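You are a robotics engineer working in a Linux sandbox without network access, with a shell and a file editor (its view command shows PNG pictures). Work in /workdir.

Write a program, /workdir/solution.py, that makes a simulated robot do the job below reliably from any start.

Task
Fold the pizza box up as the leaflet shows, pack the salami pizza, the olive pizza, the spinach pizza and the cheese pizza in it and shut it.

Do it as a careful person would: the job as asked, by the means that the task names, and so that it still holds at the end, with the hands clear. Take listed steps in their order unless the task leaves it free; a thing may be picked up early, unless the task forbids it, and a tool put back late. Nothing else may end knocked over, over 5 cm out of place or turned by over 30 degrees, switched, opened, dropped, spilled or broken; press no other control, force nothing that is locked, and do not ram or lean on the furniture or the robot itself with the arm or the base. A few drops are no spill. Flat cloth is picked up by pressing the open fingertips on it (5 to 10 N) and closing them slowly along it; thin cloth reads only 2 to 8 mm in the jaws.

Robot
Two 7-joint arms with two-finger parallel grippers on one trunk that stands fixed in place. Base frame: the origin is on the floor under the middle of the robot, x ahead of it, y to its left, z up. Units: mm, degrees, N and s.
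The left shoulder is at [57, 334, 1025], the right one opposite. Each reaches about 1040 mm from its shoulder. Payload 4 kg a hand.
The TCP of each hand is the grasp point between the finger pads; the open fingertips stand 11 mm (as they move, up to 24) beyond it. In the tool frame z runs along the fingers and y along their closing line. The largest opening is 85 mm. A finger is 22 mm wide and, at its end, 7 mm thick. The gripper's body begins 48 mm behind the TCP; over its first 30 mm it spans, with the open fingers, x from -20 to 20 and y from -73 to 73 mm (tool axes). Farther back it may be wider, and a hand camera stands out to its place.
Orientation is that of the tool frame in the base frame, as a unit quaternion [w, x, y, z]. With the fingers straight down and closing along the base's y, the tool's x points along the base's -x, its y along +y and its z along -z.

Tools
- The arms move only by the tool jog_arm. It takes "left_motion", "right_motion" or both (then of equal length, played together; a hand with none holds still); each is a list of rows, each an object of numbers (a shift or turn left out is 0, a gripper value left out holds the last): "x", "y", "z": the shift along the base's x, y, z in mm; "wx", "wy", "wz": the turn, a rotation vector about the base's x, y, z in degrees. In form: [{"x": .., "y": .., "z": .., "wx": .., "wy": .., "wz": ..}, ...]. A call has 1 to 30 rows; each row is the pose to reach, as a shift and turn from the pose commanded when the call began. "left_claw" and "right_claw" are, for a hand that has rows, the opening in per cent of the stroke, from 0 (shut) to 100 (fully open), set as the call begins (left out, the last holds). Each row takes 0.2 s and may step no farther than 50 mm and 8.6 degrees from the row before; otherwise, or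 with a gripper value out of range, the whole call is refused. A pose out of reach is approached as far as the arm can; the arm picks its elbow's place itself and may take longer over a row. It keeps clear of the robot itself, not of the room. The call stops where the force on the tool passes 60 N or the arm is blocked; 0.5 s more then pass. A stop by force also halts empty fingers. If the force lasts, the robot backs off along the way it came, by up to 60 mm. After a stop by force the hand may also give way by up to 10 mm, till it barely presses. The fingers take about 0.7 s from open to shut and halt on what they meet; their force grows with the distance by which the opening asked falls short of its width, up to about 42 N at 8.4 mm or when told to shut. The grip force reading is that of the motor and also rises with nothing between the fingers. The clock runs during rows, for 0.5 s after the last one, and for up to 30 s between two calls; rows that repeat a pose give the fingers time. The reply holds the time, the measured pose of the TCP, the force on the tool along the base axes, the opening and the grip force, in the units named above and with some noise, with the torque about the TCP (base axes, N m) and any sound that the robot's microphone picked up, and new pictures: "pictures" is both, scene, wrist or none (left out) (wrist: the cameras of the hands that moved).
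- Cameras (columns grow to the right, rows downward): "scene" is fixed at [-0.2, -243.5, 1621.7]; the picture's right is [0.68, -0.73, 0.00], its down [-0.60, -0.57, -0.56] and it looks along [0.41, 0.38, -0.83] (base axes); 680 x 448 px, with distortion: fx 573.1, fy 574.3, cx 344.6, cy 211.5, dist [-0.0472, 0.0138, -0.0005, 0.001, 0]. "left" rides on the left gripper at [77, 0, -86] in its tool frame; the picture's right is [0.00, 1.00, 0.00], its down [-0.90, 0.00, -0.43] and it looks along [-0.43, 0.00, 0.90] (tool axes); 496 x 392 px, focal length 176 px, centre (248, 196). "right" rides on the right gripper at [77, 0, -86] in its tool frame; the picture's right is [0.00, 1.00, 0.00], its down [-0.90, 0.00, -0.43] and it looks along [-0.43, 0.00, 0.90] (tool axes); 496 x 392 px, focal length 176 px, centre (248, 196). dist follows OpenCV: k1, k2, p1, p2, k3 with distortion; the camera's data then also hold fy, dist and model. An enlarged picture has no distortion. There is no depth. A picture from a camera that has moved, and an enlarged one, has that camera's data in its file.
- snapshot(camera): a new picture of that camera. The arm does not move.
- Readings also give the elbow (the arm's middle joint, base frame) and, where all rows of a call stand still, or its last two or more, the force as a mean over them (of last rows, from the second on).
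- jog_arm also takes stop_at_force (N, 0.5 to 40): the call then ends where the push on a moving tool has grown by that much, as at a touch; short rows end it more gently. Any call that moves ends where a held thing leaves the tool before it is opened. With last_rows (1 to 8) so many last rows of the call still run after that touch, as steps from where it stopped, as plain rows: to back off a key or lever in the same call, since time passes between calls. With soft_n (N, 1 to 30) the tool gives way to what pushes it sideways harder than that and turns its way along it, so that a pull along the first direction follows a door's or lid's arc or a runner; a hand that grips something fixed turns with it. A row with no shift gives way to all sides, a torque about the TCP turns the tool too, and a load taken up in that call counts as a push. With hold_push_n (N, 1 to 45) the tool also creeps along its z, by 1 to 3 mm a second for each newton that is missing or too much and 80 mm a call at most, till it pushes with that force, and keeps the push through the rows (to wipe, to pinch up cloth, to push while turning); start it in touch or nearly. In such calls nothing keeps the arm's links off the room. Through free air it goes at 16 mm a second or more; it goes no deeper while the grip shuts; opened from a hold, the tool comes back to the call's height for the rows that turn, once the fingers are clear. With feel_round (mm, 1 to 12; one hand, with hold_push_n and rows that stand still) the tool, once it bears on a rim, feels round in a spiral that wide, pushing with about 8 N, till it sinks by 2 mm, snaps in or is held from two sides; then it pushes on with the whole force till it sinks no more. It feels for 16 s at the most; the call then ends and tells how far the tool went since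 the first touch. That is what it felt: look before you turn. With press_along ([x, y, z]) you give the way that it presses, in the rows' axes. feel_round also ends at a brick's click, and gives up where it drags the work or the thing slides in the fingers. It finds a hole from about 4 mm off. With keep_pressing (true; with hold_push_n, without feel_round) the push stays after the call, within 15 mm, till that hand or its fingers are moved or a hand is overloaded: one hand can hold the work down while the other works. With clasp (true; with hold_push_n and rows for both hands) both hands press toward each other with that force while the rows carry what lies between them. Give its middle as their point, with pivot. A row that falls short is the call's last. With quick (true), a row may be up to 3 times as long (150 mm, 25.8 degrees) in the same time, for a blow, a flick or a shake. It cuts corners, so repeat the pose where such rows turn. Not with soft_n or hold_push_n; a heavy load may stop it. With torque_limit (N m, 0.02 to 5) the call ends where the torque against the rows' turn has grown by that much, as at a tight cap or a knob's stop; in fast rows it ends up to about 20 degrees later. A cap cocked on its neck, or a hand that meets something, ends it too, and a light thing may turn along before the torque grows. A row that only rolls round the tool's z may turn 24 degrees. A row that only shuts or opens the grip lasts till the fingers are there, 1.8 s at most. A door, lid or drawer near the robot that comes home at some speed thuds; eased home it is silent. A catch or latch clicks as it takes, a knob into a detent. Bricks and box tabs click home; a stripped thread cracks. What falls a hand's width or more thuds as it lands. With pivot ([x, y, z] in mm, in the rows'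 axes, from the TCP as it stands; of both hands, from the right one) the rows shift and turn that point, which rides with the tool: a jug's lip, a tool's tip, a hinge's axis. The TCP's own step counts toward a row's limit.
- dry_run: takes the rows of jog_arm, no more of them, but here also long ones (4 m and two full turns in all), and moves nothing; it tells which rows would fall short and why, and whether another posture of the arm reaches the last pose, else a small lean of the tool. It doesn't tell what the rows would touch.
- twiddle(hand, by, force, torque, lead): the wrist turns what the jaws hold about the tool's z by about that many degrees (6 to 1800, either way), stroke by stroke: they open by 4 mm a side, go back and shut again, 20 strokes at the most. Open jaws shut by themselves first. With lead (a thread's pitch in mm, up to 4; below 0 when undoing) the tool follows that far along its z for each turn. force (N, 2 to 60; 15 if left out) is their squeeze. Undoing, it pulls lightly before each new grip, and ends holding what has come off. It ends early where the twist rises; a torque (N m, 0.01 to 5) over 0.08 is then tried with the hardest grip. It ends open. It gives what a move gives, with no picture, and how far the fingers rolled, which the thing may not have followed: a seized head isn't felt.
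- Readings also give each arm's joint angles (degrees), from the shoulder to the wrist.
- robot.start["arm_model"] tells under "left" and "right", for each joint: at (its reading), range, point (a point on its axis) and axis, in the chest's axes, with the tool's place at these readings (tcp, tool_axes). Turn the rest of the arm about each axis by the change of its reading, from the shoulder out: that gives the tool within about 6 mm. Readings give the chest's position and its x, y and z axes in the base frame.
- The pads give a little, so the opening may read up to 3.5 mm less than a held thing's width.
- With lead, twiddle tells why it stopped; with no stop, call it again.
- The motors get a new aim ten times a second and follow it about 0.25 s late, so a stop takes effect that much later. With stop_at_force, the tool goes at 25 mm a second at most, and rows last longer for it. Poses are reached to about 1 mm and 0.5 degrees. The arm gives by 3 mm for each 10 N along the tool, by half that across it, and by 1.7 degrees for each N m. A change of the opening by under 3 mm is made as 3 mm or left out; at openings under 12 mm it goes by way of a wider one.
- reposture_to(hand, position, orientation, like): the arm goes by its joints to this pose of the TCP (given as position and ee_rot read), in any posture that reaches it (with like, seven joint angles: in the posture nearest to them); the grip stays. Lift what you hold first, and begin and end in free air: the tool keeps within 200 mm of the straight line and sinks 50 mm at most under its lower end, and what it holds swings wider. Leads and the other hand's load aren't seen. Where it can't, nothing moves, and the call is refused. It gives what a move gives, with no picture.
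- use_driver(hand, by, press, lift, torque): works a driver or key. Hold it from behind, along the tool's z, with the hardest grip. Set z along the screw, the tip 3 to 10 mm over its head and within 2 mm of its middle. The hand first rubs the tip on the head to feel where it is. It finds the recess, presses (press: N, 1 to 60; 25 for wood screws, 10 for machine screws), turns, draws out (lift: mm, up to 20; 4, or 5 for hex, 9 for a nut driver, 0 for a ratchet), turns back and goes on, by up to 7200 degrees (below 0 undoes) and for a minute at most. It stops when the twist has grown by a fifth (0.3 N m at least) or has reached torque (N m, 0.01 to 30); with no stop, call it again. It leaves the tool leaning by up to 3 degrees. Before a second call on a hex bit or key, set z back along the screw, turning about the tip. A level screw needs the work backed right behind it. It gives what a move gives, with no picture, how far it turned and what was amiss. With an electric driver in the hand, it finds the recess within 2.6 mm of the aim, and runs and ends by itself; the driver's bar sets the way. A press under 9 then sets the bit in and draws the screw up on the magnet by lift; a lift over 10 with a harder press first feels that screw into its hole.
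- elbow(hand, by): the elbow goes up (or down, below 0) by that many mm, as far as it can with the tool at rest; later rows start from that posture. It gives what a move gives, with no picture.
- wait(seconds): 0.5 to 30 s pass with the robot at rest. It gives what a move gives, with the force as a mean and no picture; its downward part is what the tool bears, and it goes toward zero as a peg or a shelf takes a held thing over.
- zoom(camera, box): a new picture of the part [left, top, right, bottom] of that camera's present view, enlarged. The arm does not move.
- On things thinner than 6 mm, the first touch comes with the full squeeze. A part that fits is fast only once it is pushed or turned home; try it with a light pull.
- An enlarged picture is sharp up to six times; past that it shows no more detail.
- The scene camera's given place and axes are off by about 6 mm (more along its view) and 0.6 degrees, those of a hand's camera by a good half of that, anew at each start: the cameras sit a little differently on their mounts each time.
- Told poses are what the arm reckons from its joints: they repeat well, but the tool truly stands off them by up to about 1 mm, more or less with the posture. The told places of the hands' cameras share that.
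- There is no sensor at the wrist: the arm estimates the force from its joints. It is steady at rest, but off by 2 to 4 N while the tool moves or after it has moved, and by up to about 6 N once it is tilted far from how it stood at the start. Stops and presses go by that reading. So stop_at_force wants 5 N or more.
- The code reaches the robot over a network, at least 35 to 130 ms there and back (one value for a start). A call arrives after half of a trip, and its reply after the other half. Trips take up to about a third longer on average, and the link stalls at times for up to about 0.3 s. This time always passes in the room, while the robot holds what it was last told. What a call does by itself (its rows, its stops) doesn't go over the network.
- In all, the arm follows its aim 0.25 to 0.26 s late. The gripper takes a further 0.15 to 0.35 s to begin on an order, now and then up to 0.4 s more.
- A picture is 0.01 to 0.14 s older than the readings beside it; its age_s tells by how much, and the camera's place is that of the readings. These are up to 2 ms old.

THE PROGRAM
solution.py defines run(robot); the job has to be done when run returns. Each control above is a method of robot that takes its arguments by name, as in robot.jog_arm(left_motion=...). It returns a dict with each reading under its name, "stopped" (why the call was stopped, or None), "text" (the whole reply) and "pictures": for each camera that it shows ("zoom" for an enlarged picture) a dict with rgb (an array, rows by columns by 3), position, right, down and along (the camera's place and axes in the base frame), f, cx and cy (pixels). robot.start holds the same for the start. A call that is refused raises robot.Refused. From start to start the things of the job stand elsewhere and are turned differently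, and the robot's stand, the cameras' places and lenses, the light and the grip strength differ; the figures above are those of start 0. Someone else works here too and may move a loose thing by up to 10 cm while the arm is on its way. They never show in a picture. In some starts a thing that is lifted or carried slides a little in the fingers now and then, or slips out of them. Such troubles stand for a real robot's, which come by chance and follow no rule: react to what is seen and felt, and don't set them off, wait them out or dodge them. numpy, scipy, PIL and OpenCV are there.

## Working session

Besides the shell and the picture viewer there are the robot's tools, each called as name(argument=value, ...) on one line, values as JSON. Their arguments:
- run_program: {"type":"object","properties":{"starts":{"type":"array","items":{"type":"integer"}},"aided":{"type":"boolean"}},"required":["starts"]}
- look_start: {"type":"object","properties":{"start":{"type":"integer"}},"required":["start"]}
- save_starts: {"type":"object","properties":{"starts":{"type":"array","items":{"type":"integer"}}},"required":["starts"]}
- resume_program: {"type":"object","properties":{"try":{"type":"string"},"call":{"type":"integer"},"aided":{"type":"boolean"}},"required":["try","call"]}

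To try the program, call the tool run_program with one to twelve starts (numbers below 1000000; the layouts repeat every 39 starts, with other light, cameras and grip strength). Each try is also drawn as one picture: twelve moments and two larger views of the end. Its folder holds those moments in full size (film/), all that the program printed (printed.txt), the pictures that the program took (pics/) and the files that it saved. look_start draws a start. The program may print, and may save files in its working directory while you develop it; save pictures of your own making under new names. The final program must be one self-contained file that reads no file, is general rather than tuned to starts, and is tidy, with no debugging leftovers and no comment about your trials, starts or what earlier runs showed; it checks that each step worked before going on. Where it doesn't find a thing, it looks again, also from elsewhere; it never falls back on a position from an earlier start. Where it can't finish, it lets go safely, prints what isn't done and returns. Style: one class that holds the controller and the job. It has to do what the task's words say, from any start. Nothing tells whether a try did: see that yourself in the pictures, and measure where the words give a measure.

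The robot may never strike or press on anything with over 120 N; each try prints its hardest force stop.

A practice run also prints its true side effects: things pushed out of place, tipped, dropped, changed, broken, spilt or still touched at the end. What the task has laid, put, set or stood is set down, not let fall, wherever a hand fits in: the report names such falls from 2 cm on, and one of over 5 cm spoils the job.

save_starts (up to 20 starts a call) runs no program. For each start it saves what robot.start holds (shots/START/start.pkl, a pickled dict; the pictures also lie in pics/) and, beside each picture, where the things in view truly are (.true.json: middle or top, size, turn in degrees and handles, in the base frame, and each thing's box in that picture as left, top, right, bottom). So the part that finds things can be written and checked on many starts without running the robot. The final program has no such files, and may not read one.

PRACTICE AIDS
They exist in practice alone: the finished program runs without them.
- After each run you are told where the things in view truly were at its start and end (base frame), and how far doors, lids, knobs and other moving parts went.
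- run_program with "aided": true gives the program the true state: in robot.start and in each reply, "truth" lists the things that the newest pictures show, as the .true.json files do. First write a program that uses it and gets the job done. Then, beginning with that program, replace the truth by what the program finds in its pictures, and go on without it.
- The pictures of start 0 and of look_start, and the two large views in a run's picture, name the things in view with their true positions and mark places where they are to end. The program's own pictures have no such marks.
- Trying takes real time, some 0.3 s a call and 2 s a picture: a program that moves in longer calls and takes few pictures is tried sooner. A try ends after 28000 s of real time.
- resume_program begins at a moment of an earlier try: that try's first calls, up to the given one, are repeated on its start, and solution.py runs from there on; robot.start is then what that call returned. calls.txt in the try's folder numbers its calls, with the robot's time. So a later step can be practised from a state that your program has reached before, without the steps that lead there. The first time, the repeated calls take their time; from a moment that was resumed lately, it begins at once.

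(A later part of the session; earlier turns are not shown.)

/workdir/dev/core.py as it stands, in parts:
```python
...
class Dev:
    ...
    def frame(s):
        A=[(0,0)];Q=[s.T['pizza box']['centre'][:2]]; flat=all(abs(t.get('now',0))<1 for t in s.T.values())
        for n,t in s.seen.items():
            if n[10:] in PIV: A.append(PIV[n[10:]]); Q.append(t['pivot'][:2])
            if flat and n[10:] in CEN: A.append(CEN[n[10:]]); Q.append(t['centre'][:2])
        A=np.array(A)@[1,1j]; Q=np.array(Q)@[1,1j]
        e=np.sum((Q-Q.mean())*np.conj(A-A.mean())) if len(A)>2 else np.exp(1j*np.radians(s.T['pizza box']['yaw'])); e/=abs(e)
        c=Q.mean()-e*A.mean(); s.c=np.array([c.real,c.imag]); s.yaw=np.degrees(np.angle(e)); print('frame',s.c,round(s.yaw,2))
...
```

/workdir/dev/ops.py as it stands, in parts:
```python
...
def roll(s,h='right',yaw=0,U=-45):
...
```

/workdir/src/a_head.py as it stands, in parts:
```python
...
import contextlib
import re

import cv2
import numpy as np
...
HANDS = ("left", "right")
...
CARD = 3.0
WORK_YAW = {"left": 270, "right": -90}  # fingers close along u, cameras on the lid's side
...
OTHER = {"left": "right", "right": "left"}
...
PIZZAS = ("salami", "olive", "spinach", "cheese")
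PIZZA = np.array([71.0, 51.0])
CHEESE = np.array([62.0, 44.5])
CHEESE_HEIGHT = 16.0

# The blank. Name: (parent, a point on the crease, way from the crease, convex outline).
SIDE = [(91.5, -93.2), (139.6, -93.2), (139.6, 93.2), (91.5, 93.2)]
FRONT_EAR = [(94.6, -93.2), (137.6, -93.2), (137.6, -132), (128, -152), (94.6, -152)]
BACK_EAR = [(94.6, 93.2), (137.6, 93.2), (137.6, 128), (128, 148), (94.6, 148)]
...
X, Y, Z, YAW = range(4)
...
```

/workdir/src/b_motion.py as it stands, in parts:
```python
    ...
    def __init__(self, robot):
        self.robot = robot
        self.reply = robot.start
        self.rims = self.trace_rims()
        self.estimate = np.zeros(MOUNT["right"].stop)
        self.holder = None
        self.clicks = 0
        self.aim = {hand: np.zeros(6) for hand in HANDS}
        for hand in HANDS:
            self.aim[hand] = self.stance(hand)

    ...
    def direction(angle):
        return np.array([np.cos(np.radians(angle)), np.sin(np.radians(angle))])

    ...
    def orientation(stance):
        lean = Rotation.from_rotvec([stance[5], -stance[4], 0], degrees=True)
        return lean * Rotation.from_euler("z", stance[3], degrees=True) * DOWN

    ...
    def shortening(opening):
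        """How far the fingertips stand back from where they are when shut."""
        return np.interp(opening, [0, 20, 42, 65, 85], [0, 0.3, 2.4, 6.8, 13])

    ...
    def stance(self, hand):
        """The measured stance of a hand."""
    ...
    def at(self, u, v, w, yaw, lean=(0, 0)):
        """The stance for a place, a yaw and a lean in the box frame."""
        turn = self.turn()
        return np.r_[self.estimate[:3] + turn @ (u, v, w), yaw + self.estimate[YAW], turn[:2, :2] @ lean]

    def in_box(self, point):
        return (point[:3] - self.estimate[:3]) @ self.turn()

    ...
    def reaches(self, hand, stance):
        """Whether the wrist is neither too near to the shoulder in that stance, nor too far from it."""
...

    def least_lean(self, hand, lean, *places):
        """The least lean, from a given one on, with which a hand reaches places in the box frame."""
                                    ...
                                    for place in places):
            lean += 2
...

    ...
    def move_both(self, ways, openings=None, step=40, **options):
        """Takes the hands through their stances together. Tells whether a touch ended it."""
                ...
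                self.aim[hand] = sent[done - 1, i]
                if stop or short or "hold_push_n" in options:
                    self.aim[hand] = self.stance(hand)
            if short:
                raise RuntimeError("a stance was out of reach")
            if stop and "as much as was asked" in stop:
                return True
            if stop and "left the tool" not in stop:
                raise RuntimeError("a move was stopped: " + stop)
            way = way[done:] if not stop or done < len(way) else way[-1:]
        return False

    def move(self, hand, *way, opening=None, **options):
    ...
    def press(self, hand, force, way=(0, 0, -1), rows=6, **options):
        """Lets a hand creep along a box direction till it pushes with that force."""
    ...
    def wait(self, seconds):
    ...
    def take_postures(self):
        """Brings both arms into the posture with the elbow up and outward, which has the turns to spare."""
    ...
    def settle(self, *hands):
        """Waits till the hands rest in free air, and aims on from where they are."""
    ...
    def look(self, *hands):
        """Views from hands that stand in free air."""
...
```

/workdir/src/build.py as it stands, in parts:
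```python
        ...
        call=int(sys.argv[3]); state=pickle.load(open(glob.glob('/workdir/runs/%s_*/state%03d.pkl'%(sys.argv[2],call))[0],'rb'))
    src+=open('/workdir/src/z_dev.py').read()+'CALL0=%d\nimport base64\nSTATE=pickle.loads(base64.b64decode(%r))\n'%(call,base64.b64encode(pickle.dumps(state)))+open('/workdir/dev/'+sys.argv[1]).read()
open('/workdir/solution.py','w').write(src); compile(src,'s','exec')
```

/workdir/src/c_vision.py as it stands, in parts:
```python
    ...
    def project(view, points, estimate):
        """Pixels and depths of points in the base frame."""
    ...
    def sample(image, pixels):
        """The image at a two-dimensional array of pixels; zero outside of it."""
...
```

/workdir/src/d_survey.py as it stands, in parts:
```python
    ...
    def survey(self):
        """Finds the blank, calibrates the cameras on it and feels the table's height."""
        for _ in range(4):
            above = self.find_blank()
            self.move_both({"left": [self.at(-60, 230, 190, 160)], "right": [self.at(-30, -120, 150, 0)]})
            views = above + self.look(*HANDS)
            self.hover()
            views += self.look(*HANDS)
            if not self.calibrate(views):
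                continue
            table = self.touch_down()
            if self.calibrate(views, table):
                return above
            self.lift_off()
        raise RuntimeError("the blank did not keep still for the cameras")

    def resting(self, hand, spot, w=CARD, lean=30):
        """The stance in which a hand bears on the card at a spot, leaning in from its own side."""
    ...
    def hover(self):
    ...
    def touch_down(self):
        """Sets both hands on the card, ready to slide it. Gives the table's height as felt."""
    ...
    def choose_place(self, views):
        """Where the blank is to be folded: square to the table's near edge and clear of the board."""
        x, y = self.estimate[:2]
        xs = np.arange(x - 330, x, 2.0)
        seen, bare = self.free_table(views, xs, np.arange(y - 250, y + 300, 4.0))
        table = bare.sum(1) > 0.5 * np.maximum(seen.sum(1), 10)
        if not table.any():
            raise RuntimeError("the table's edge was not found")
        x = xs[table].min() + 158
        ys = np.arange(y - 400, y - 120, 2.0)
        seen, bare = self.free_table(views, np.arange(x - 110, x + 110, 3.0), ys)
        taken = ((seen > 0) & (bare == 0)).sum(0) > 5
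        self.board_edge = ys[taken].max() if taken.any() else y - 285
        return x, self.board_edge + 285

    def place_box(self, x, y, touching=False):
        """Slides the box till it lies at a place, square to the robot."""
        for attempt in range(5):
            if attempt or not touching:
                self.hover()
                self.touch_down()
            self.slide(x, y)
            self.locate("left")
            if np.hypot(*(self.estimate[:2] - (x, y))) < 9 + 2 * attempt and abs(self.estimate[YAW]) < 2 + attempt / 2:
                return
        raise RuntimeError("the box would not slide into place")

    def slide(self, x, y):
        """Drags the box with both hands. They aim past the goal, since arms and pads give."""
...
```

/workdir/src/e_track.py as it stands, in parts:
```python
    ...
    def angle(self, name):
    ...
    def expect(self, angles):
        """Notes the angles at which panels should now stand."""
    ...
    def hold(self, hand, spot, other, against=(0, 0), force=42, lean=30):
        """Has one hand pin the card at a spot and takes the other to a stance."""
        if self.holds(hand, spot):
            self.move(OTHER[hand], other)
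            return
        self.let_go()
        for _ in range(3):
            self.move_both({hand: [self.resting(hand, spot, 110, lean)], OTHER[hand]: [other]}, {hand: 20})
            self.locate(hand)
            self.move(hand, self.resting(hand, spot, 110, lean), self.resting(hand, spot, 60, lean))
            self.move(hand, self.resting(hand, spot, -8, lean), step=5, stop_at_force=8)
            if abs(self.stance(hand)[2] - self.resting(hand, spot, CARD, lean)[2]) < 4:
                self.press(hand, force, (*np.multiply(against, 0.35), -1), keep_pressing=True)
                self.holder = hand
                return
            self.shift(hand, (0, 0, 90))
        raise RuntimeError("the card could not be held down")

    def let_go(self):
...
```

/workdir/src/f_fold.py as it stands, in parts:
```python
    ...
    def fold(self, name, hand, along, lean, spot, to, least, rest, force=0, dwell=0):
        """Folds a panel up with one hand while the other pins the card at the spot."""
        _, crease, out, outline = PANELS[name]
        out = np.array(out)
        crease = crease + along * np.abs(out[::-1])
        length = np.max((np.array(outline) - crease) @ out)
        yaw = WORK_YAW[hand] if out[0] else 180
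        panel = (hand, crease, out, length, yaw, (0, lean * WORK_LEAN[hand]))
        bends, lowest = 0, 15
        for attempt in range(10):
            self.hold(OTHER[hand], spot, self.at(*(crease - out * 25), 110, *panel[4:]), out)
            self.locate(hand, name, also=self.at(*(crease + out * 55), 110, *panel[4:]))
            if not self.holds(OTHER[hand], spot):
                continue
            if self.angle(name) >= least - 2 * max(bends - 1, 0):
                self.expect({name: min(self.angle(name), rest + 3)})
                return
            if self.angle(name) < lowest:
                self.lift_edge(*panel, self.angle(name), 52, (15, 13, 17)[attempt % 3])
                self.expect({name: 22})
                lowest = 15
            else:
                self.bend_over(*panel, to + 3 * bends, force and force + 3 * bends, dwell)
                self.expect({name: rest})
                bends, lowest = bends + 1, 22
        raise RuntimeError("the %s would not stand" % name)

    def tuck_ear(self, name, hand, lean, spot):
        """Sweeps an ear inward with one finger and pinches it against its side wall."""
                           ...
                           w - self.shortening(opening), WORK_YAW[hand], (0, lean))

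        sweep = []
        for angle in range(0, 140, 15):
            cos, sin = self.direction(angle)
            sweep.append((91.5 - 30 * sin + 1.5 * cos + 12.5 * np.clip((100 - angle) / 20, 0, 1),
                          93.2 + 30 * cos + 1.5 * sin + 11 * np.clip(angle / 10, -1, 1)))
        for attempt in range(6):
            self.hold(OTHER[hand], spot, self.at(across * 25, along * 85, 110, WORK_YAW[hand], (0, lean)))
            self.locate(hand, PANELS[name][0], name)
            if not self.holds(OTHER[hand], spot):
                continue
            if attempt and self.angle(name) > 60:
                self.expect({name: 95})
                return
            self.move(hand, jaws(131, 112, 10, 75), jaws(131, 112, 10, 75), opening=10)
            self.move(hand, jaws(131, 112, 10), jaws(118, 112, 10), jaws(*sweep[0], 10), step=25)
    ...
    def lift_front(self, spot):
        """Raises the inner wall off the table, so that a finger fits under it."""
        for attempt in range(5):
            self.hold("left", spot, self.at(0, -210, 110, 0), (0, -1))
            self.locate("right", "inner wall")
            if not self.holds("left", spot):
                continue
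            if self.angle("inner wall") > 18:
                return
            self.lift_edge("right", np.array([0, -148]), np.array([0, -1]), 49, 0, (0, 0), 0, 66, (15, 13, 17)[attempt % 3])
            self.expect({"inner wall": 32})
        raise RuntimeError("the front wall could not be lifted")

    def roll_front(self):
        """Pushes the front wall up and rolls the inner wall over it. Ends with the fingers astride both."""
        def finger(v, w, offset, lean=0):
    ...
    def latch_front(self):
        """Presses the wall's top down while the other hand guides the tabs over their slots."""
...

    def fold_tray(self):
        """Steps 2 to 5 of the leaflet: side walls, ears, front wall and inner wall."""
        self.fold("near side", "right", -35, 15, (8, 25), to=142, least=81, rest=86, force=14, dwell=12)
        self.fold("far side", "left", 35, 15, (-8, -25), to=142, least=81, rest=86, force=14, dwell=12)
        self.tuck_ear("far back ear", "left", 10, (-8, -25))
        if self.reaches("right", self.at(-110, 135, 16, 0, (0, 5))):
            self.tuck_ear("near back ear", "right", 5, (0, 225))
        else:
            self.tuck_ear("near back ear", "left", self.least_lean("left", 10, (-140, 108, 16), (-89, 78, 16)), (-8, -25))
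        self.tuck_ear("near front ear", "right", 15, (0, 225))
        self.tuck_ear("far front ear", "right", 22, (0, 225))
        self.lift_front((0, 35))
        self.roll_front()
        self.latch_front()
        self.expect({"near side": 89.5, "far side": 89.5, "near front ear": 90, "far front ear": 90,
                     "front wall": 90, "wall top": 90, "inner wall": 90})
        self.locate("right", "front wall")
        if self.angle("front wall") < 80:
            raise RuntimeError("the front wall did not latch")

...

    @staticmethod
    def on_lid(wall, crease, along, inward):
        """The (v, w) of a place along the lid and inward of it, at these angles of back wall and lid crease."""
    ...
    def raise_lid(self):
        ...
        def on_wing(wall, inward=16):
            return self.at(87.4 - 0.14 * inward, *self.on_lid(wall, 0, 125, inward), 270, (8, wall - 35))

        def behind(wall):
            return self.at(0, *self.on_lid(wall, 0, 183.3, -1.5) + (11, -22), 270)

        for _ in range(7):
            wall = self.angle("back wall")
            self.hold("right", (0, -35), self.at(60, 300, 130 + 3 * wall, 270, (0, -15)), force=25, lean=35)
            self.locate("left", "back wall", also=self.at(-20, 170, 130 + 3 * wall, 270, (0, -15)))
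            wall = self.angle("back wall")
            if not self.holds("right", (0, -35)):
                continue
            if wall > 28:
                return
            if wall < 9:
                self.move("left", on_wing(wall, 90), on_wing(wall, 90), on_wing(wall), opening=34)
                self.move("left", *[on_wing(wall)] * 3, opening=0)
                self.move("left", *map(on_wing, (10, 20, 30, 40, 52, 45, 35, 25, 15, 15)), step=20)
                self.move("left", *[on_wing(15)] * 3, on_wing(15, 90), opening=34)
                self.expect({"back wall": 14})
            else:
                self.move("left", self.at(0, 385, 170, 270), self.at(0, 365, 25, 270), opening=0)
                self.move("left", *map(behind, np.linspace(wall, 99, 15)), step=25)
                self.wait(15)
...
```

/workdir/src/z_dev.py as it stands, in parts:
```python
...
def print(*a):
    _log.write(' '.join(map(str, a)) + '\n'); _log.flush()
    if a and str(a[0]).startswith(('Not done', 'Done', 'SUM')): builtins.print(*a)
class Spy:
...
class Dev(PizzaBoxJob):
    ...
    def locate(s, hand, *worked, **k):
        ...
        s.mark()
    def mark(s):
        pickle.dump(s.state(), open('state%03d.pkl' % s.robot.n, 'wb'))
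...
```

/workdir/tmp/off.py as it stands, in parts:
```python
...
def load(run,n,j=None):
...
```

```bash
cd /workdir && cat > src/g_pizza.py <<'E'

    # ---------------------------------------------------------------- seeing the pizzas

    @staticmethod
    def outside(points, size, radius=0.0):
        """How far points lie outside of a rectangle with rounded corners that is centred on the origin."""
        beyond = np.abs(points) - size / 2 + radius
        return np.linalg.norm(np.maximum(beyond, 0), axis=-1) + np.minimum(beyond.max(-1), 0) - radius

    def axes(self, yaw):
        cos, sin = self.direction(yaw)
        return np.array([[cos, sin], [-sin, cos]])

    @staticmethod
    def grid(reach, step):
        steps = np.arange(-reach, reach + step / 2, step)
        return np.stack(np.meshgrid(steps, steps, indexing="ij"), -1)

    def rectify(self, view, image, pose, points):
        """An image's values at a grid of points that lie level in the frame of a pose [x, y, z, yaw]."""
        places = pose[:3] + points @ np.c_[self.axes(pose[3]), [0, 0]]
        return self.sample(image.astype(np.float32), self.project(view, places, self.estimate)[0])

    def pizza_pattern(self, points):
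        """Weights for points in a pizza's frame: positive on the cheese's margin, negative on the sauce round it."""
        distance = self.outside(points, CHEESE, 7)
        inner, outer = np.exp(-((distance + 2) / 1.3) ** 2), np.exp(-((distance - 1.5) / 1.1) ** 2)
        return inner / inner.sum() - outer / outer.sum()

    @staticmethod
    def yellowness(view):
        red, green, blue = np.moveaxis(view["colour"], 2, 0)
        return np.sqrt(np.clip(green - blue, 0.02, None)) * np.clip(2.5 * green / red - 0.6, 0.2, 1.3)

    def fit_pizza(self, view, pose):
        """Refines the pose of a pizza's top. Gives it with the contrast that the pattern found."""
        points = self.grid(38, 1.0)
        weights, image = self.pizza_pattern(points), self.yellowness(view)
        best = -np.inf
        for step in (2, 2, 1, 1, 1, 0.5, 0.5, 0.25):
            for way in np.r_[np.eye(4), -np.eye(4)][[X, X + 4, Y, Y + 4, YAW, YAW + 4]] * step:
                while (contrast := np.sum(weights * self.rectify(view, image, pose + way, points))) > best:
                    pose, best = pose + way, contrast
        return pose, best

    def topping(self, view, pose):
        """Names the pizza at a pose. Gives None unless it shows cheese with sauce round it, and no finger."""
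        points = self.grid(38, 1.0)
        distance = self.outside(points, CHEESE, 7)
        colour = self.rectify(view, view["colour"], pose, points) + 1e-3
        top, rim = colour[distance < -3], colour[np.abs(distance - 2) < 1]
        yellow = top[:, 1] - top[:, 2]
        cheese = np.median(top[yellow >= np.percentile(yellow, 60)], axis=0)
        sauce = np.percentile(rim[:, 1] / rim[:, 0], 25)
        hidden = np.mean(top.min(1) > 0.8 * top.max(1)) > 0.025
        if hidden or cheese[1] - cheese[2] < 0.28 * cheese[0] or not sauce / 0.92 < cheese[1] / cheese[0] < 0.85:
            return None
        red, green, _ = np.log(top / cheese).T
        dark = red <= np.percentile(red, 6)
        if np.percentile(green - red, 12) < -0.33:
            return "salami"
        if red[dark].mean() > -0.35:
            return "cheese"
        return "spinach" if np.mean((green - red)[dark]) > 0.05 else "olive"

    def find_pizzas(self, view, middle, reach):
        """The poses, by name, of the pizzas whose tops lie level with a place and within reach of it."""
        points = self.grid(reach + 40, 1.25)
        level = self.rectify(view, self.yellowness(view), np.r_[middle[:3], 0], points)
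        yaws = np.arange(-90, 90, 6.0)
        scores = np.array([cv2.filter2D(level, -1, self.pizza_pattern(self.grid(45, 1.25) @ self.axes(yaw).T))
                           for yaw in yaws])
        score, found = scores.max(0) * (np.abs(points).max(2) < reach), {}
        for _ in range(10):
            peak = np.unravel_index(np.argmax(score), score.shape)
            if score[peak] < 0.08:
                break
            score[np.linalg.norm(points - points[peak], axis=2) < 30] = 0
            yaw = yaws[np.argmax(scores[:, peak[0], peak[1]])]
            pose, contrast = self.fit_pizza(view, np.r_[middle[:2] + points[peak], middle[2], yaw])
            name = self.topping(view, pose)
            if name and contrast > 0.11 and all(np.hypot(*(pose - other)[:2]) > 45 for other in found.values()):
                found.setdefault(name, pose)
        return found

    def inside(self, pose):
        return np.abs(self.in_box(pose)[:2]).max() < 75

    def see_pizzas(self, middle, reach):
        """Looks round a place with the right hand. Notes the pizzas that lie there and gives their names."""
        view = self.look("right")[0]
        found = self.find_pizzas(view, middle, reach)
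        points = self.grid(50, 2.5)
        around = np.abs(self.outside(points, PIZZA) - 9) < 4
        for name, pose in found.items():
            on_table = np.mean(self.rectify(view, view["kind"], pose, points)[around] < -0.5) > 0.68
            top = self.estimate[Z] + CHEESE_HEIGHT + (CARD if self.inside(pose) else 0 if on_table else BOARD)
            ray = pose[:3] - view["position"]
            self.pizzas[name] = self.fit_pizza(view, pose + np.r_[ray * (top - pose[2]) / ray[2], 0])[0]
        return list(found)

    # ---------------------------------------------------------------- packing

    def over(self, place, w, yaw, lean=0):
        """The stance at a height over a place, with the fingers leaning toward the camera's side."""
        return np.r_[place[:2], self.estimate[Z] + w, yaw, -lean * self.direction(yaw)]

    def lean_over(self, place, yaw, lean=0):
        """The lean, near a given one, with which the right hand can work at a place."""
        for change in sorted(range(-16, 17, 2), key=abs):
            if all(self.reaches("right", self.over(place, w, yaw, lean + change)) for w in (5, CARRY)):
                return lean + change
        raise RuntimeError("a place was out of reach")

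    def see_box(self):
        self.move("right", self.at(0, -40, 150, -90, (0, self.least_lean("right", 0, (0, -40, 150)))))
        return self.see_pizzas(self.at(0, 0, CARD + CHEESE_HEIGHT, 0), 130)

    def seek(self, name):
        """Looks for a pizza over the board, in the box and round them."""
        board = np.array([self.board[X] + 45, self.board[Y] - 95, self.estimate[Z] + BOARD + CHEESE_HEIGHT])
        for offset in ((25, 0), (25, 90), None, (-45, -20), (90, -20)):
            if offset is None:
                seen = self.see_box()
            else:
                place = board + (*offset, 0)
                self.move("right", np.r_[self.aim["right"][:2], self.estimate[Z] + 170, self.aim["right"][3:]],
                          self.over(place, 170, 0), opening=0)
                seen = self.see_pizzas(place - (25, 0, 0), 220)
            if name in seen:
                return
        raise RuntimeError("the %s pizza was not found" % name)

    def room(self, name, pose, size):
        """The least distance from a rectangle at a pose to the other pizzas and to the box's walls."""
        points = pose[:2] + (self.grid(0.5, 0.1).reshape(-1, 2) * size) @ self.axes(pose[3])
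        walls = np.abs(self.outside((points - self.estimate[:2]) @ self.turn()[:2, :2], np.array([183, 186]))) - 7
        return min([walls.min()] + [self.outside((points - other[:2]) @ self.axes(other[3]).T, PIZZA).min()
                                    for key, other in self.pizzas.items() if key != name])

    def finger_room(self, name, pose, endwise):
        """The gap that is left beside the fingers when they just pass a pizza's sides, or its ends."""
        yaw = pose[3] + 90 * endwise
        offset = np.r_[self.axes(yaw)[1] * (PIZZA[1 - endwise] / 2 + 4), 0]
        return min(self.room(name, np.r_[pose[:3] + side * offset, yaw], np.array([22, 8])) for side in (-1, 1))

    def pick(self, name):
        """Grips a pizza lightly, by its ends if its sides are hemmed in. Tells how, or None if it was missed."""
        for _ in range(4):
            pose = self.pizzas[name]
            rooms = [self.finger_room(name, pose, endwise) for endwise in (0, 1)]
            endwise = int(rooms[0] < 6 and rooms[1] > rooms[0])
            yaw = (pose[3] - 90 * endwise + 135) % 180 - 135
            lean, width = self.lean_over(pose, yaw), PIZZA[1 - endwise]
            level = pose[2] - self.estimate[Z] - CHEESE_HEIGHT
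            self.move("right", self.over(pose, CARRY, yaw, lean), opening=width + np.clip(rooms[endwise], 6, 14))
            if name not in self.see_pizzas(pose, 110):
                return None
            if np.linalg.norm(self.pizzas[name][:3] - pose[:3]) > 7:
                continue
            pose = self.pizzas[name]
            self.move("right", self.over(pose, level + 26, yaw, lean))
            if name in self.see_pizzas(pose, 50) and np.linalg.norm(self.pizzas[name][:3] - pose[:3]) < 3:
                break
            self.shift("right", (0, 0, CARRY - 26 - level))
        else:
            return None
        pose = self.pizzas[name]
        yaw += (pose[3] - 90 * endwise - yaw + 90) % 180 - 90
        grasp = self.over(pose, level + 6 - self.shortening(width), yaw, lean)
        self.move("right", grasp + (0, 0, 20, 0, 0, 0))
        if self.move("right", grasp, step=4, stop_at_force=6) and self.aim["right"][2] > grasp[2] + 3:
            self.move("right", self.over(pose, CARRY, yaw, lean))
            return None
        self.move("right", *[grasp] * 4, opening=width - 6)
        self.load = {"grasp": grasp, "level": level, "width": width, "lean": lean, "kept": True}
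        return "ends" if endwise else "sides"

    def release(self):
        width, self.load = self.load["width"], None
        self.move("right", *[self.aim["right"]] * 3, opening=width + 7)
        self.shift("right", (0, 0, 25), (0, 0, CARRY))

    def make_room(self, name):
        """Sets a pizza that is held by its ends a little aside, so that the fingers fit beside it."""
        pose, grasp = self.pizzas[name], self.load["grasp"]
        shifts = [np.r_[shift, 0, 0] for shift in self.grid(16, 4.0).reshape(-1, 2) @ self.axes(pose[3])]
        shift = max(shifts, key=lambda shift: min(self.finger_room(name, pose + shift, 0), 12)
                    + min(self.finger_room(name, pose + shift, 1), 6) - np.linalg.norm(shift) / 10)
        self.move("right", *[grasp + (*shift[:2] * share, rise, 0, 0, 0)
                             for share, rise in ((0, 4), (1, 4), (1, 0), (1, 0))], step=6)
        self.release()

    def in_hand(self, name):
        """Where the held pizza's middle is from the fingertips, or None if the hand has lost it."""
        grasp, view = self.load["grasp"], self.look("right")[0]
        turn = self.orientation(self.aim["right"]) * self.orientation(grasp).inv()
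        expected = self.aim["right"][:3] + turn.apply(self.pizzas[name][:3] - grasp[:3])
        found = list(self.find_pizzas(view, expected, 20).values())
        if self.load["kept"] and (found or self.reply["right_grip_force"] > 0.8):
            return (found[0] if found else expected)[:2] - self.aim["right"][:2]
        return None

    def set_in_box(self, name):
        """Carries the held pizza to a free place in the box and sets it down. Tells whether it stayed in the hand."""
        self.shift("right", (0, 0, 10), (0, 0, CARRY - self.load["level"] - 3))
        if self.in_hand(name) is None:
            return False
        slot = max(SLOTS, key=lambda slot: min(self.room(name, self.at(*slot, 0, 90)[:4], PIZZA), 1))
        yaw = self.estimate[YAW] - 90
        lean = self.lean_over(self.at(*slot, 0, 0), yaw, self.load["lean"])
        w = CARD + self.load["grasp"][2] - self.estimate[Z] - self.load["level"]
        self.move("right", self.over(self.at(*slot, 0, 0), CARRY, yaw, lean), step=30)
        for _ in range(3):
            self.locate("right")
            yaw = self.estimate[YAW] - 90
            self.move("right", self.over(self.at(*slot, 0, 0), CARRY, yaw, lean))
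            offset = self.in_hand(name)
            if offset is None:
                return False
            down = self.over(self.at(*slot, 0, 0)[:2] - offset, w, yaw, lean)
            self.move("right", self.over(down, CARRY, yaw, lean), self.over(down, w + 24, yaw, lean), step=20)
            if not self.move("right", down, down, step=4, stop_at_force=7) or self.aim["right"][2] < down[2] + 5:
                return self.load["kept"]
            self.move("right", self.over(down, CARRY, yaw, lean), step=20)
        raise RuntimeError("the %s pizza found no room in the box" % name)

    def pack(self, name):
        """Brings a pizza into the box. One that fell is taken up again and set down."""
        for _ in range(7):
            self.seek(name)
            grip = self.pick(name)
            if grip == "ends":
                self.make_room(name)
            elif grip:
                set_down = self.set_in_box(name)
                self.release()
                if set_down and name in self.see_box() and self.inside(self.pizzas[name]):
                    return
        raise RuntimeError("the %s pizza could not be packed" % name)
E
cat > src/h_job.py <<'E'

    # ---------------------------------------------------------------- shutting the box

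    def shut_lid(self):
        """Step 8 of the leaflet. The left hand swings the lid over; the right one tucks the flap in and presses."""

        def front(v, w):
            return self.at(0, *((v, w) - 11 * self.direction(35)), -90, (0, 35))

        def back(v, w):
            return self.at(0, *((v, w) + 42.5 * self.direction(-30) - 13 * self.direction(60)), 180, (0, -30))

        def pushing(wall, crease, along):
            return back(*self.on_lid(wall, crease, along, -1.5) + 7 * self.direction(-30) * (wall + crease < 150))

        def ajar(angle):
            cos, sin = self.direction(angle)
            return back(25.5, 49.6 + (1.5 + 71.1 * sin) / cos)

        self.move_both({"left": [self.at(0, 380, 240, 180, (0, -30))],
                        "right": [self.at(0, -110, 130, -90, (0, 35))]}, {"left": 85, "right": 0})
        self.locate("right")
        self.move_both({"left": [self.at(0, 380, 240, 180, (0, -30)), pushing(30, 0, 172)],
                        "right": [front(-125, 90), front(-110, 30)]})
        self.move("right", front(-99.5, 28), step=10)
        self.move("left", *[pushing(*pose) for pose in ((40, 0, 170), (55, 0, 165), (70, 3, 150), (85, 8, 120),
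                                                        (90, 15, 95), (90, 25, 80), (90, 40, 72), (90, 50, 70))], step=20)
        self.move("left", ajar(30), ajar(18), ajar(18), step=10)
        self.move("right", front(-120, 40), front(-120, 80), step=20)
        self.move("right", front(-95, 80), front(-76, 78), front(-76, 78), step=6)
        self.move_both({"left": [ajar(angle) for angle in (16, 14, 12, 10, 9, 9)],
                        "right": [front(-76, w) for w in (73, 69, 66, 64, 64, 64)]})
        self.move("right", front(-100, 66), front(-105, 100), front(-50, 105), front(-50, 95), step=15)
        self.press("right", 10, rows=12)
        level = self.in_box(self.stance("right"))[2] - 11 * np.sin(np.radians(35))
        self.shift("left", (0, 10, 0), (0, 30, 100), (0, 150, 150))
        self.shift("right", (0, 0, 10), (0, 0, 100), step=10)
        self.expect({"back wall": 88, "lid": 93, "flap": 88, "near wing": 92, "far wing": 92})
        return level < 54

    def shut(self):
        for _ in range(3):
            level = self.shut_lid()
            self.wait(5)
            self.move("right", self.at(-110, -90, 120, -90, (0, 20)))
            self.locate("right", "lid", also=self.at(70, -90, 120, -90, (0, 20)))
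            if level and self.angle("lid") > 86:
                return
        raise RuntimeError("the lid would not stay shut")

    # ---------------------------------------------------------------- the whole job

    def place_blank(self):
        self.take_postures()
        self.choose_place(self.survey())
        self.place_box(touching=True)

    def place_tray(self):
        """Slides the tray toward the board, so that there is table under all of the lid."""
        self.place = max(self.board[X] - 18, 340), min(max(self.board[Y] + 132, 90), self.board[Y] + 225)
        self.let_go()
        self.place_box()

    def tuck_near_back_ear(self):
        """The hand must not lean over the ear's crease, so it is left to the one that reaches it upright."""
        if self.reaches("right", self.at(-110, 135, 16, 0, (0, 5))):
            self.tuck_ear("near back ear", "right", 5, (0, 225))
        else:
            lean = self.least_lean("left", 10, (-140, 108, 16), (-89, 78, 16))
            self.tuck_ear("near back ear", "left", lean, (-8, -25))

    def steps(self):
        """The steps of the leaflet in their order. The flap is left springy, as it has to keep the lid shut."""
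        side = {"to": 142, "least": 81, "rest": 86, "force": 14, "dwell": 12}
        wing = {"to": 148, "least": 91, "rest": 100, "force": 13, "dwell": 8}
        return [
            ("lay the blank square", self.place_blank),
            ("fold the near side", partial(self.fold, "near side", "right", -35, 15, (8, 25), **side)),
            ("fold the far side", partial(self.fold, "far side", "left", 35, 15, (-8, -25), **side)),
            ("tuck the far back ear", partial(self.tuck_ear, "far back ear", "left", 10, (-8, -25))),
            ("tuck the near back ear", self.tuck_near_back_ear),
            ("tuck the near front ear", partial(self.tuck_ear, "near front ear", "right", 15, (0, 225))),
            ("tuck the far front ear", partial(self.tuck_ear, "far front ear", "right", 22, (0, 225))),
            ("fold and latch the front wall", self.fold_front),
            ("slide the tray to the board", self.place_tray),
            ("fold the far wing", partial(self.fold, "far wing", "left", 265, 15, (0, 190), **wing)),
            ("fold the flap", partial(self.fold, "flap", "left", 0, 0, (0, 190), to=115, least=48, rest=59)),
            ("fold the near wing", partial(self.fold, "near wing", "right", 215, 25, (0, 280), **wing)),
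            ("raise the lid", self.raise_lid),
            *[("pack the %s pizza" % name, partial(self.pack, name)) for name in PIZZAS],
            ("shut the lid", self.shut)]

    def draw_back(self):
        """Sets down what is held, lets go and takes both hands up, clear of everything."""
        self.holder = None
        self.settle(*HANDS)
        if self.load:
            with contextlib.suppress(RuntimeError, self.robot.Refused):
                down = self.aim["right"].copy()
                down[2] = self.estimate[Z] + 3
                self.move("right", down, step=5, stop_at_force=6)
            self.load = None
        for hand in HANDS:
            with contextlib.suppress(RuntimeError, self.robot.Refused):
                rise = max(self.estimate[Z] + 150 - self.aim[hand][2], 0)
                self.shift(hand, *[(0, 0, 0)] * 3, (0, 0, rise), opening=self.reply[hand + "_opening"] + 14)
        self.settle(*HANDS)

    def attempt(self, name, step):
        """Does a step, and begins it anew from free air if it goes wrong. Tells whether it worked."""
        for again in range(3):
            try:
                if again:
                    self.take_postures()
                step()
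                return True
            except (RuntimeError, self.robot.Refused) as trouble:
                print("Could not %s: %s." % (name, trouble))
                self.draw_back()
        return False

    def run(self):
        steps = self.steps()
        while steps and self.attempt(*steps[0]):
            steps.pop(0)
        if steps:
            print("Not done: %s." % ", ".join(name for name, _ in steps))
        else:
            print("Done: the box is folded, packed and shut.")
E
python3 - <<'E'
def sub(p,a,b,n=1):
    s=open(p).read(); assert s.count(a)>=1,(p,a); open(p,'w').write(s.replace(a,b))
p='src/a_head.py'
sub(p,"import re\n","import re\nfrom functools import partial\n")
sub(p,"CHEESE_HEIGHT = 16.0\n","""CHEESE_HEIGHT = 16.0
BOARD = 10.0
CARRY = 68.0  # the fingertips' height at which a held pizza clears the walls
SLOTS = ((36, 42), (-36, 42), (36, -36), (-36, -36))
""")
p='src/b_motion.py'
sub(p,"        self.holder = None\n","""        self.place = None  # where the box is to lie
        self.board = None  # the x of the first work place and the y of the board's edge
        self.pizzas = {}
        self.holder = None  # the hand that pins the card
        self.load = None  # how the right hand holds a pizza
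""")
sub(p,'''                raise RuntimeError("a move was stopped: " + stop)
''','''                raise RuntimeError("a move was stopped: " + stop)
            if stop and self.load:
                self.load["kept"] = False
''')
p='src/d_survey.py'
sub(p,'''        self.board_edge = ys[taken].max() if taken.any() else y - 285
        return x, self.board_edge + 285
''','''        self.board = x, ys[taken].max() if taken.any() else y - 285
        self.place = x, self.board[Y] + 285
''')
sub(p,'''    def place_box(self, x, y, touching=False):
        """Slides the box till it lies at a place, square to the robot."""
''','''    def misplaced(self, distance, angle):
        return np.hypot(*(self.estimate[:2] - self.place)) > distance or abs(self.estimate[YAW]) > angle

    def place_box(self, touching=False):
        """Slides the box till it lies at its place, square to the robot."""
''')
sub(p,'''                self.hover()
                self.touch_down()
            self.slide(x, y)
            self.locate("left")
            if np.hypot(*(self.estimate[:2] - (x, y))) < 9 + 2 * attempt and abs(self.estimate[YAW]) < 2 + attempt / 2:
''','''                self.hover()
                self.locate("left")
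                self.touch_down()
            self.slide(*self.place)
            self.locate("left")
            if not self.misplaced(9 + 2 * attempt, 2 + attempt / 2):
''')
p='src/e_track.py'
sub(p,'''        for _ in range(3):
            self.move_both({hand: [self.resting(hand, spot, 110, lean)], OTHER[hand]: [other]}, {hand: 20})
            self.locate(hand)
''','''        for _ in range(4):
            self.move_both({hand: [self.resting(hand, spot, 110, lean)], OTHER[hand]: [self.at(*other)]}, {hand: 20})
            self.locate(hand)
            if self.angle("back wall") < 5 and self.misplaced(38, 9):
                self.place_box()
                continue
''')
sub(p,"self.move(OTHER[hand], other)","self.move(OTHER[hand], self.at(*other))")
sub(p,"takes the other to a stance.","takes the other to a place, yaw and lean in the box frame.")
p='src/f_fold.py'
sub(p,"self.at(*(crease - out * 25), 110, *panel[4:]), out)","(*(crease - out * 25), 110, *panel[4:]), out)")
sub(p,"spot, self.at(across * 25, along * 85, 110, WORK_YAW[hand], (0, lean)))","spot, (across * 25, along * 85, 110, WORK_YAW[hand], (0, lean)))")
sub(p,"spot, self.at(0, -210, 110, 0), (0, -1))","spot, (0, -210, 110, 0), (0, -1))")
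sub(p,"self.at(60, 300, 130 + 3 * wall, 270, (0, -15)), force","(60, 300, 130 + 3 * wall, 270, (0, -15)), force")
sub(p,'''            if wall > 28:
                return
''','''            if wall > 28:
                self.let_go()
                return
''')
s=open(p).read()
a=s.index('    def fold_tray'); b=s.index('    @staticmethod\n    def on_lid')
s=s[:a]+'''    def fold_front(self):
        """Steps 4 and 5 of the leaflet: the front wall, and the inner wall with its tabs."""
        self.lift_front((0, 35))
        self.roll_front()
        self.latch_front()
        self.expect({"near side": 89.5, "far side": 89.5, "near front ear": 90, "far front ear": 90,
                     "front wall": 90, "wall top": 90, "inner wall": 90})
        self.locate("right", "front wall")
        if self.angle("front wall") < 80:
            raise RuntimeError("the front wall did not latch")

'''+s[b:]
open(p,'w').write(s)
p='src/z_dev.py'
sub(p,"    def mark(s):",'''    def see_pizzas(s, middle, reach):
        r = super().see_pizzas(middle, reach); T = s.robot.T
        print('   P#%d' % s.robot.n, [(n, str(np.r_[s.pizzas[n][:3] - T[n + ' pizza']['centre'] - (0, 0, 6), (s.pizzas[n][3] - T[n + ' pizza']['yaw']) % 180 - 90] if n + ' pizza' in T else s.pizzas[n])) for n in r]); return r
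    def in_hand(s, name):
        r = super().in_hand(name); print('   H#%d' % s.robot.n, name, r, s.reply['right_grip_force'], s.load['kept']); return r
    def attempt(s, name, step):
        s.mark(); print('STEP', s.robot.n, name); return super().attempt(name, step)
    def mark(s):''')
sub(p,"('Not done', 'Done', 'SUM')","('Not done', 'Done', 'SUM', 'Could not')")
E
cat > dev/s3.py <<'E'
def script(j):
    j.board=(j.place[0],j.board_edge); j.let_go()
    S=j.steps; j.steps=lambda:S()[13:]
    j.run()
E
cat > dev/all.py <<'E'
def script(j):
    j.run()
E
ls runs/041_start35/state*.pkl | tail -3; python3 tmp/t7.py 2>&1 | head -0; python3 src/build.py all.py; grep -n "hold(" src/*.py
```

```text
runs/041_start35/state356.pkl
runs/041_start35/state366.pkl
runs/041_start35/state368.pkl
src/e_track.py:58:    def hold(self, hand, spot, other, against=(0, 0), force=42, lean=30):
src/f_fold.py:56:            self.hold(OTHER[hand], spot, (*(crease - out * 25), 110, *panel[4:]), out)
src/f_fold.py:89:            self.hold(OTHER[hand], spot, (across * 25, along * 85, 110, WORK_YAW[hand], (0, lean)))
src/f_fold.py:107:            self.hold("left", spot, (0, -210, 110, 0), (0, -1))
src/f_fold.py:190:            self.hold("right", (0, -35), (60, 300, 130 + 3 * wall, 270, (0, -15)), force=25, lean=35)
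```

```bash
cd /workdir && cat > tmp/mock.py <<'E'
exec(open('/workdir/tmp/off.py').read())
class Mock:
    class Refused(Exception): pass
    def __init__(s,reply): s.r=dict(reply); s.start=s.r; s.n=0
    def out(s): return dict(s.r,text='',stopped=None)
    def jog_arm(s,**k):
        s.n+=1; json.dumps(k)
        for h in HANDS:
            if h+'_motion' in k:
                rows=np.array([[r[c] for c in ('x','y','z','wx','wy','wz')] for r in k[h+'_motion']]); assert len(rows)<=30
                d=np.diff(np.r_[[np.zeros(6)],rows],axis=0); assert np.linalg.norm(d[:,:3],axis=1).max()<=50
                R=Rotation.from_rotvec(np.r_[[np.zeros(3)],rows[:,3:]],degrees=True); assert np.degrees((R[1:]*R[:-1].inv()).magnitude().max())<=8.6
                s.r[h+'_position']=np.add(s.r[h+'_position'],rows[-1,:3])
                s.r[h+'_ee_rot']=np.roll((R[-1]*Rotation.from_quat(np.roll(s.r[h+'_ee_rot'],-1))).as_quat(),1)
            if h+'_claw' in k: assert 0<=k[h+'_claw']<=100; s.r[h+'_opening']=k[h+'_claw']*.85
        return s.out()
    def wait(s,seconds): return s.out()
    def snapshot(s,camera): return {'pictures':{camera:s.pic}}
if __name__=='__main__':
    j,v,rec=load('041_start35',int(sorted(glob.glob('/workdir/runs/041_start35/v*.pkl'))[-4][-7:-4]))
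    m=Mock(rec['reply']); m.pic=dict(rec['picture'],rgb=v['rgb']); j.robot=m; j.board=(390,j.board_edge)
    j.locate=lambda *a,**k:None
    j.look=lambda h:[v]
    j.seek('olive'); print(j.pizzas)
    for n in j.pizzas: print(n,[j.finger_room(n,j.pizzas[n],e) for e in (0,1)])
    j.in_hand=lambda n:np.zeros(2)
    print(j.pick('olive'),j.load, j.set_in_box('olive'), j.in_box(j.aim['right'])); j.release()
    j.see_pizzas=lambda *a:['olive']; j.pizzas['olive'][1]-=27
    print(j.pick('olive')); j.make_room('olive'); print(j.aim['right'],j.pizzas['olive'])
    j.shut_lid(); j.draw_back(); print(m.n, [n for n,_ in j.steps()])
E
python3 tmp/mock.py
```

```text
{'salami': array([370.2, -67.1, 766.7, -10.2]), 'olive': array([380.2,  16.4, 766.7,  -7.8]), 'spinach': array([484.2, -80.8, 766.7,  -5.5]), 'cheese': array([494. ,   2.9, 766.7,  -3.8])}
salami [np.float64(24.637883050530974), np.float64(35.0315560697246)]
olive [np.float64(24.49890502419278), np.float64(34.72803736551036)]
spinach [np.float64(24.888066392889), np.float64(34.86587364065562)]
cheese [np.float64(24.978628761985476), np.float64(34.87012598896543)]
sides {'grasp': array([380.2,  16.4, 752.6,  -7.8,   0. ,  -0. ]), 'level': np.float64(10.0), 'width': np.float64(51.0), 'lean': 0, 'kept': True} True [36.  42.   4.9]
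ends
[382.4   5.3 816.1 -97.8   0.    0. ] [380.2 -10.6 766.7  -7.8]
35 ['lay the blank square', 'fold the near side', 'fold the far side', 'tuck the far back ear', 'tuck the near back ear', 'tuck the near front ear', 'tuck the far front ear', 'fold and latch the front wall', 'slide the tray to the board', 'fold the far wing', 'fold the flap', 'fold the near wing', 'raise the lid', 'pack the salami pizza', 'pack the olive pizza', 'pack the spinach pizza', 'pack the cheese pizza', 'shut the lid']
```

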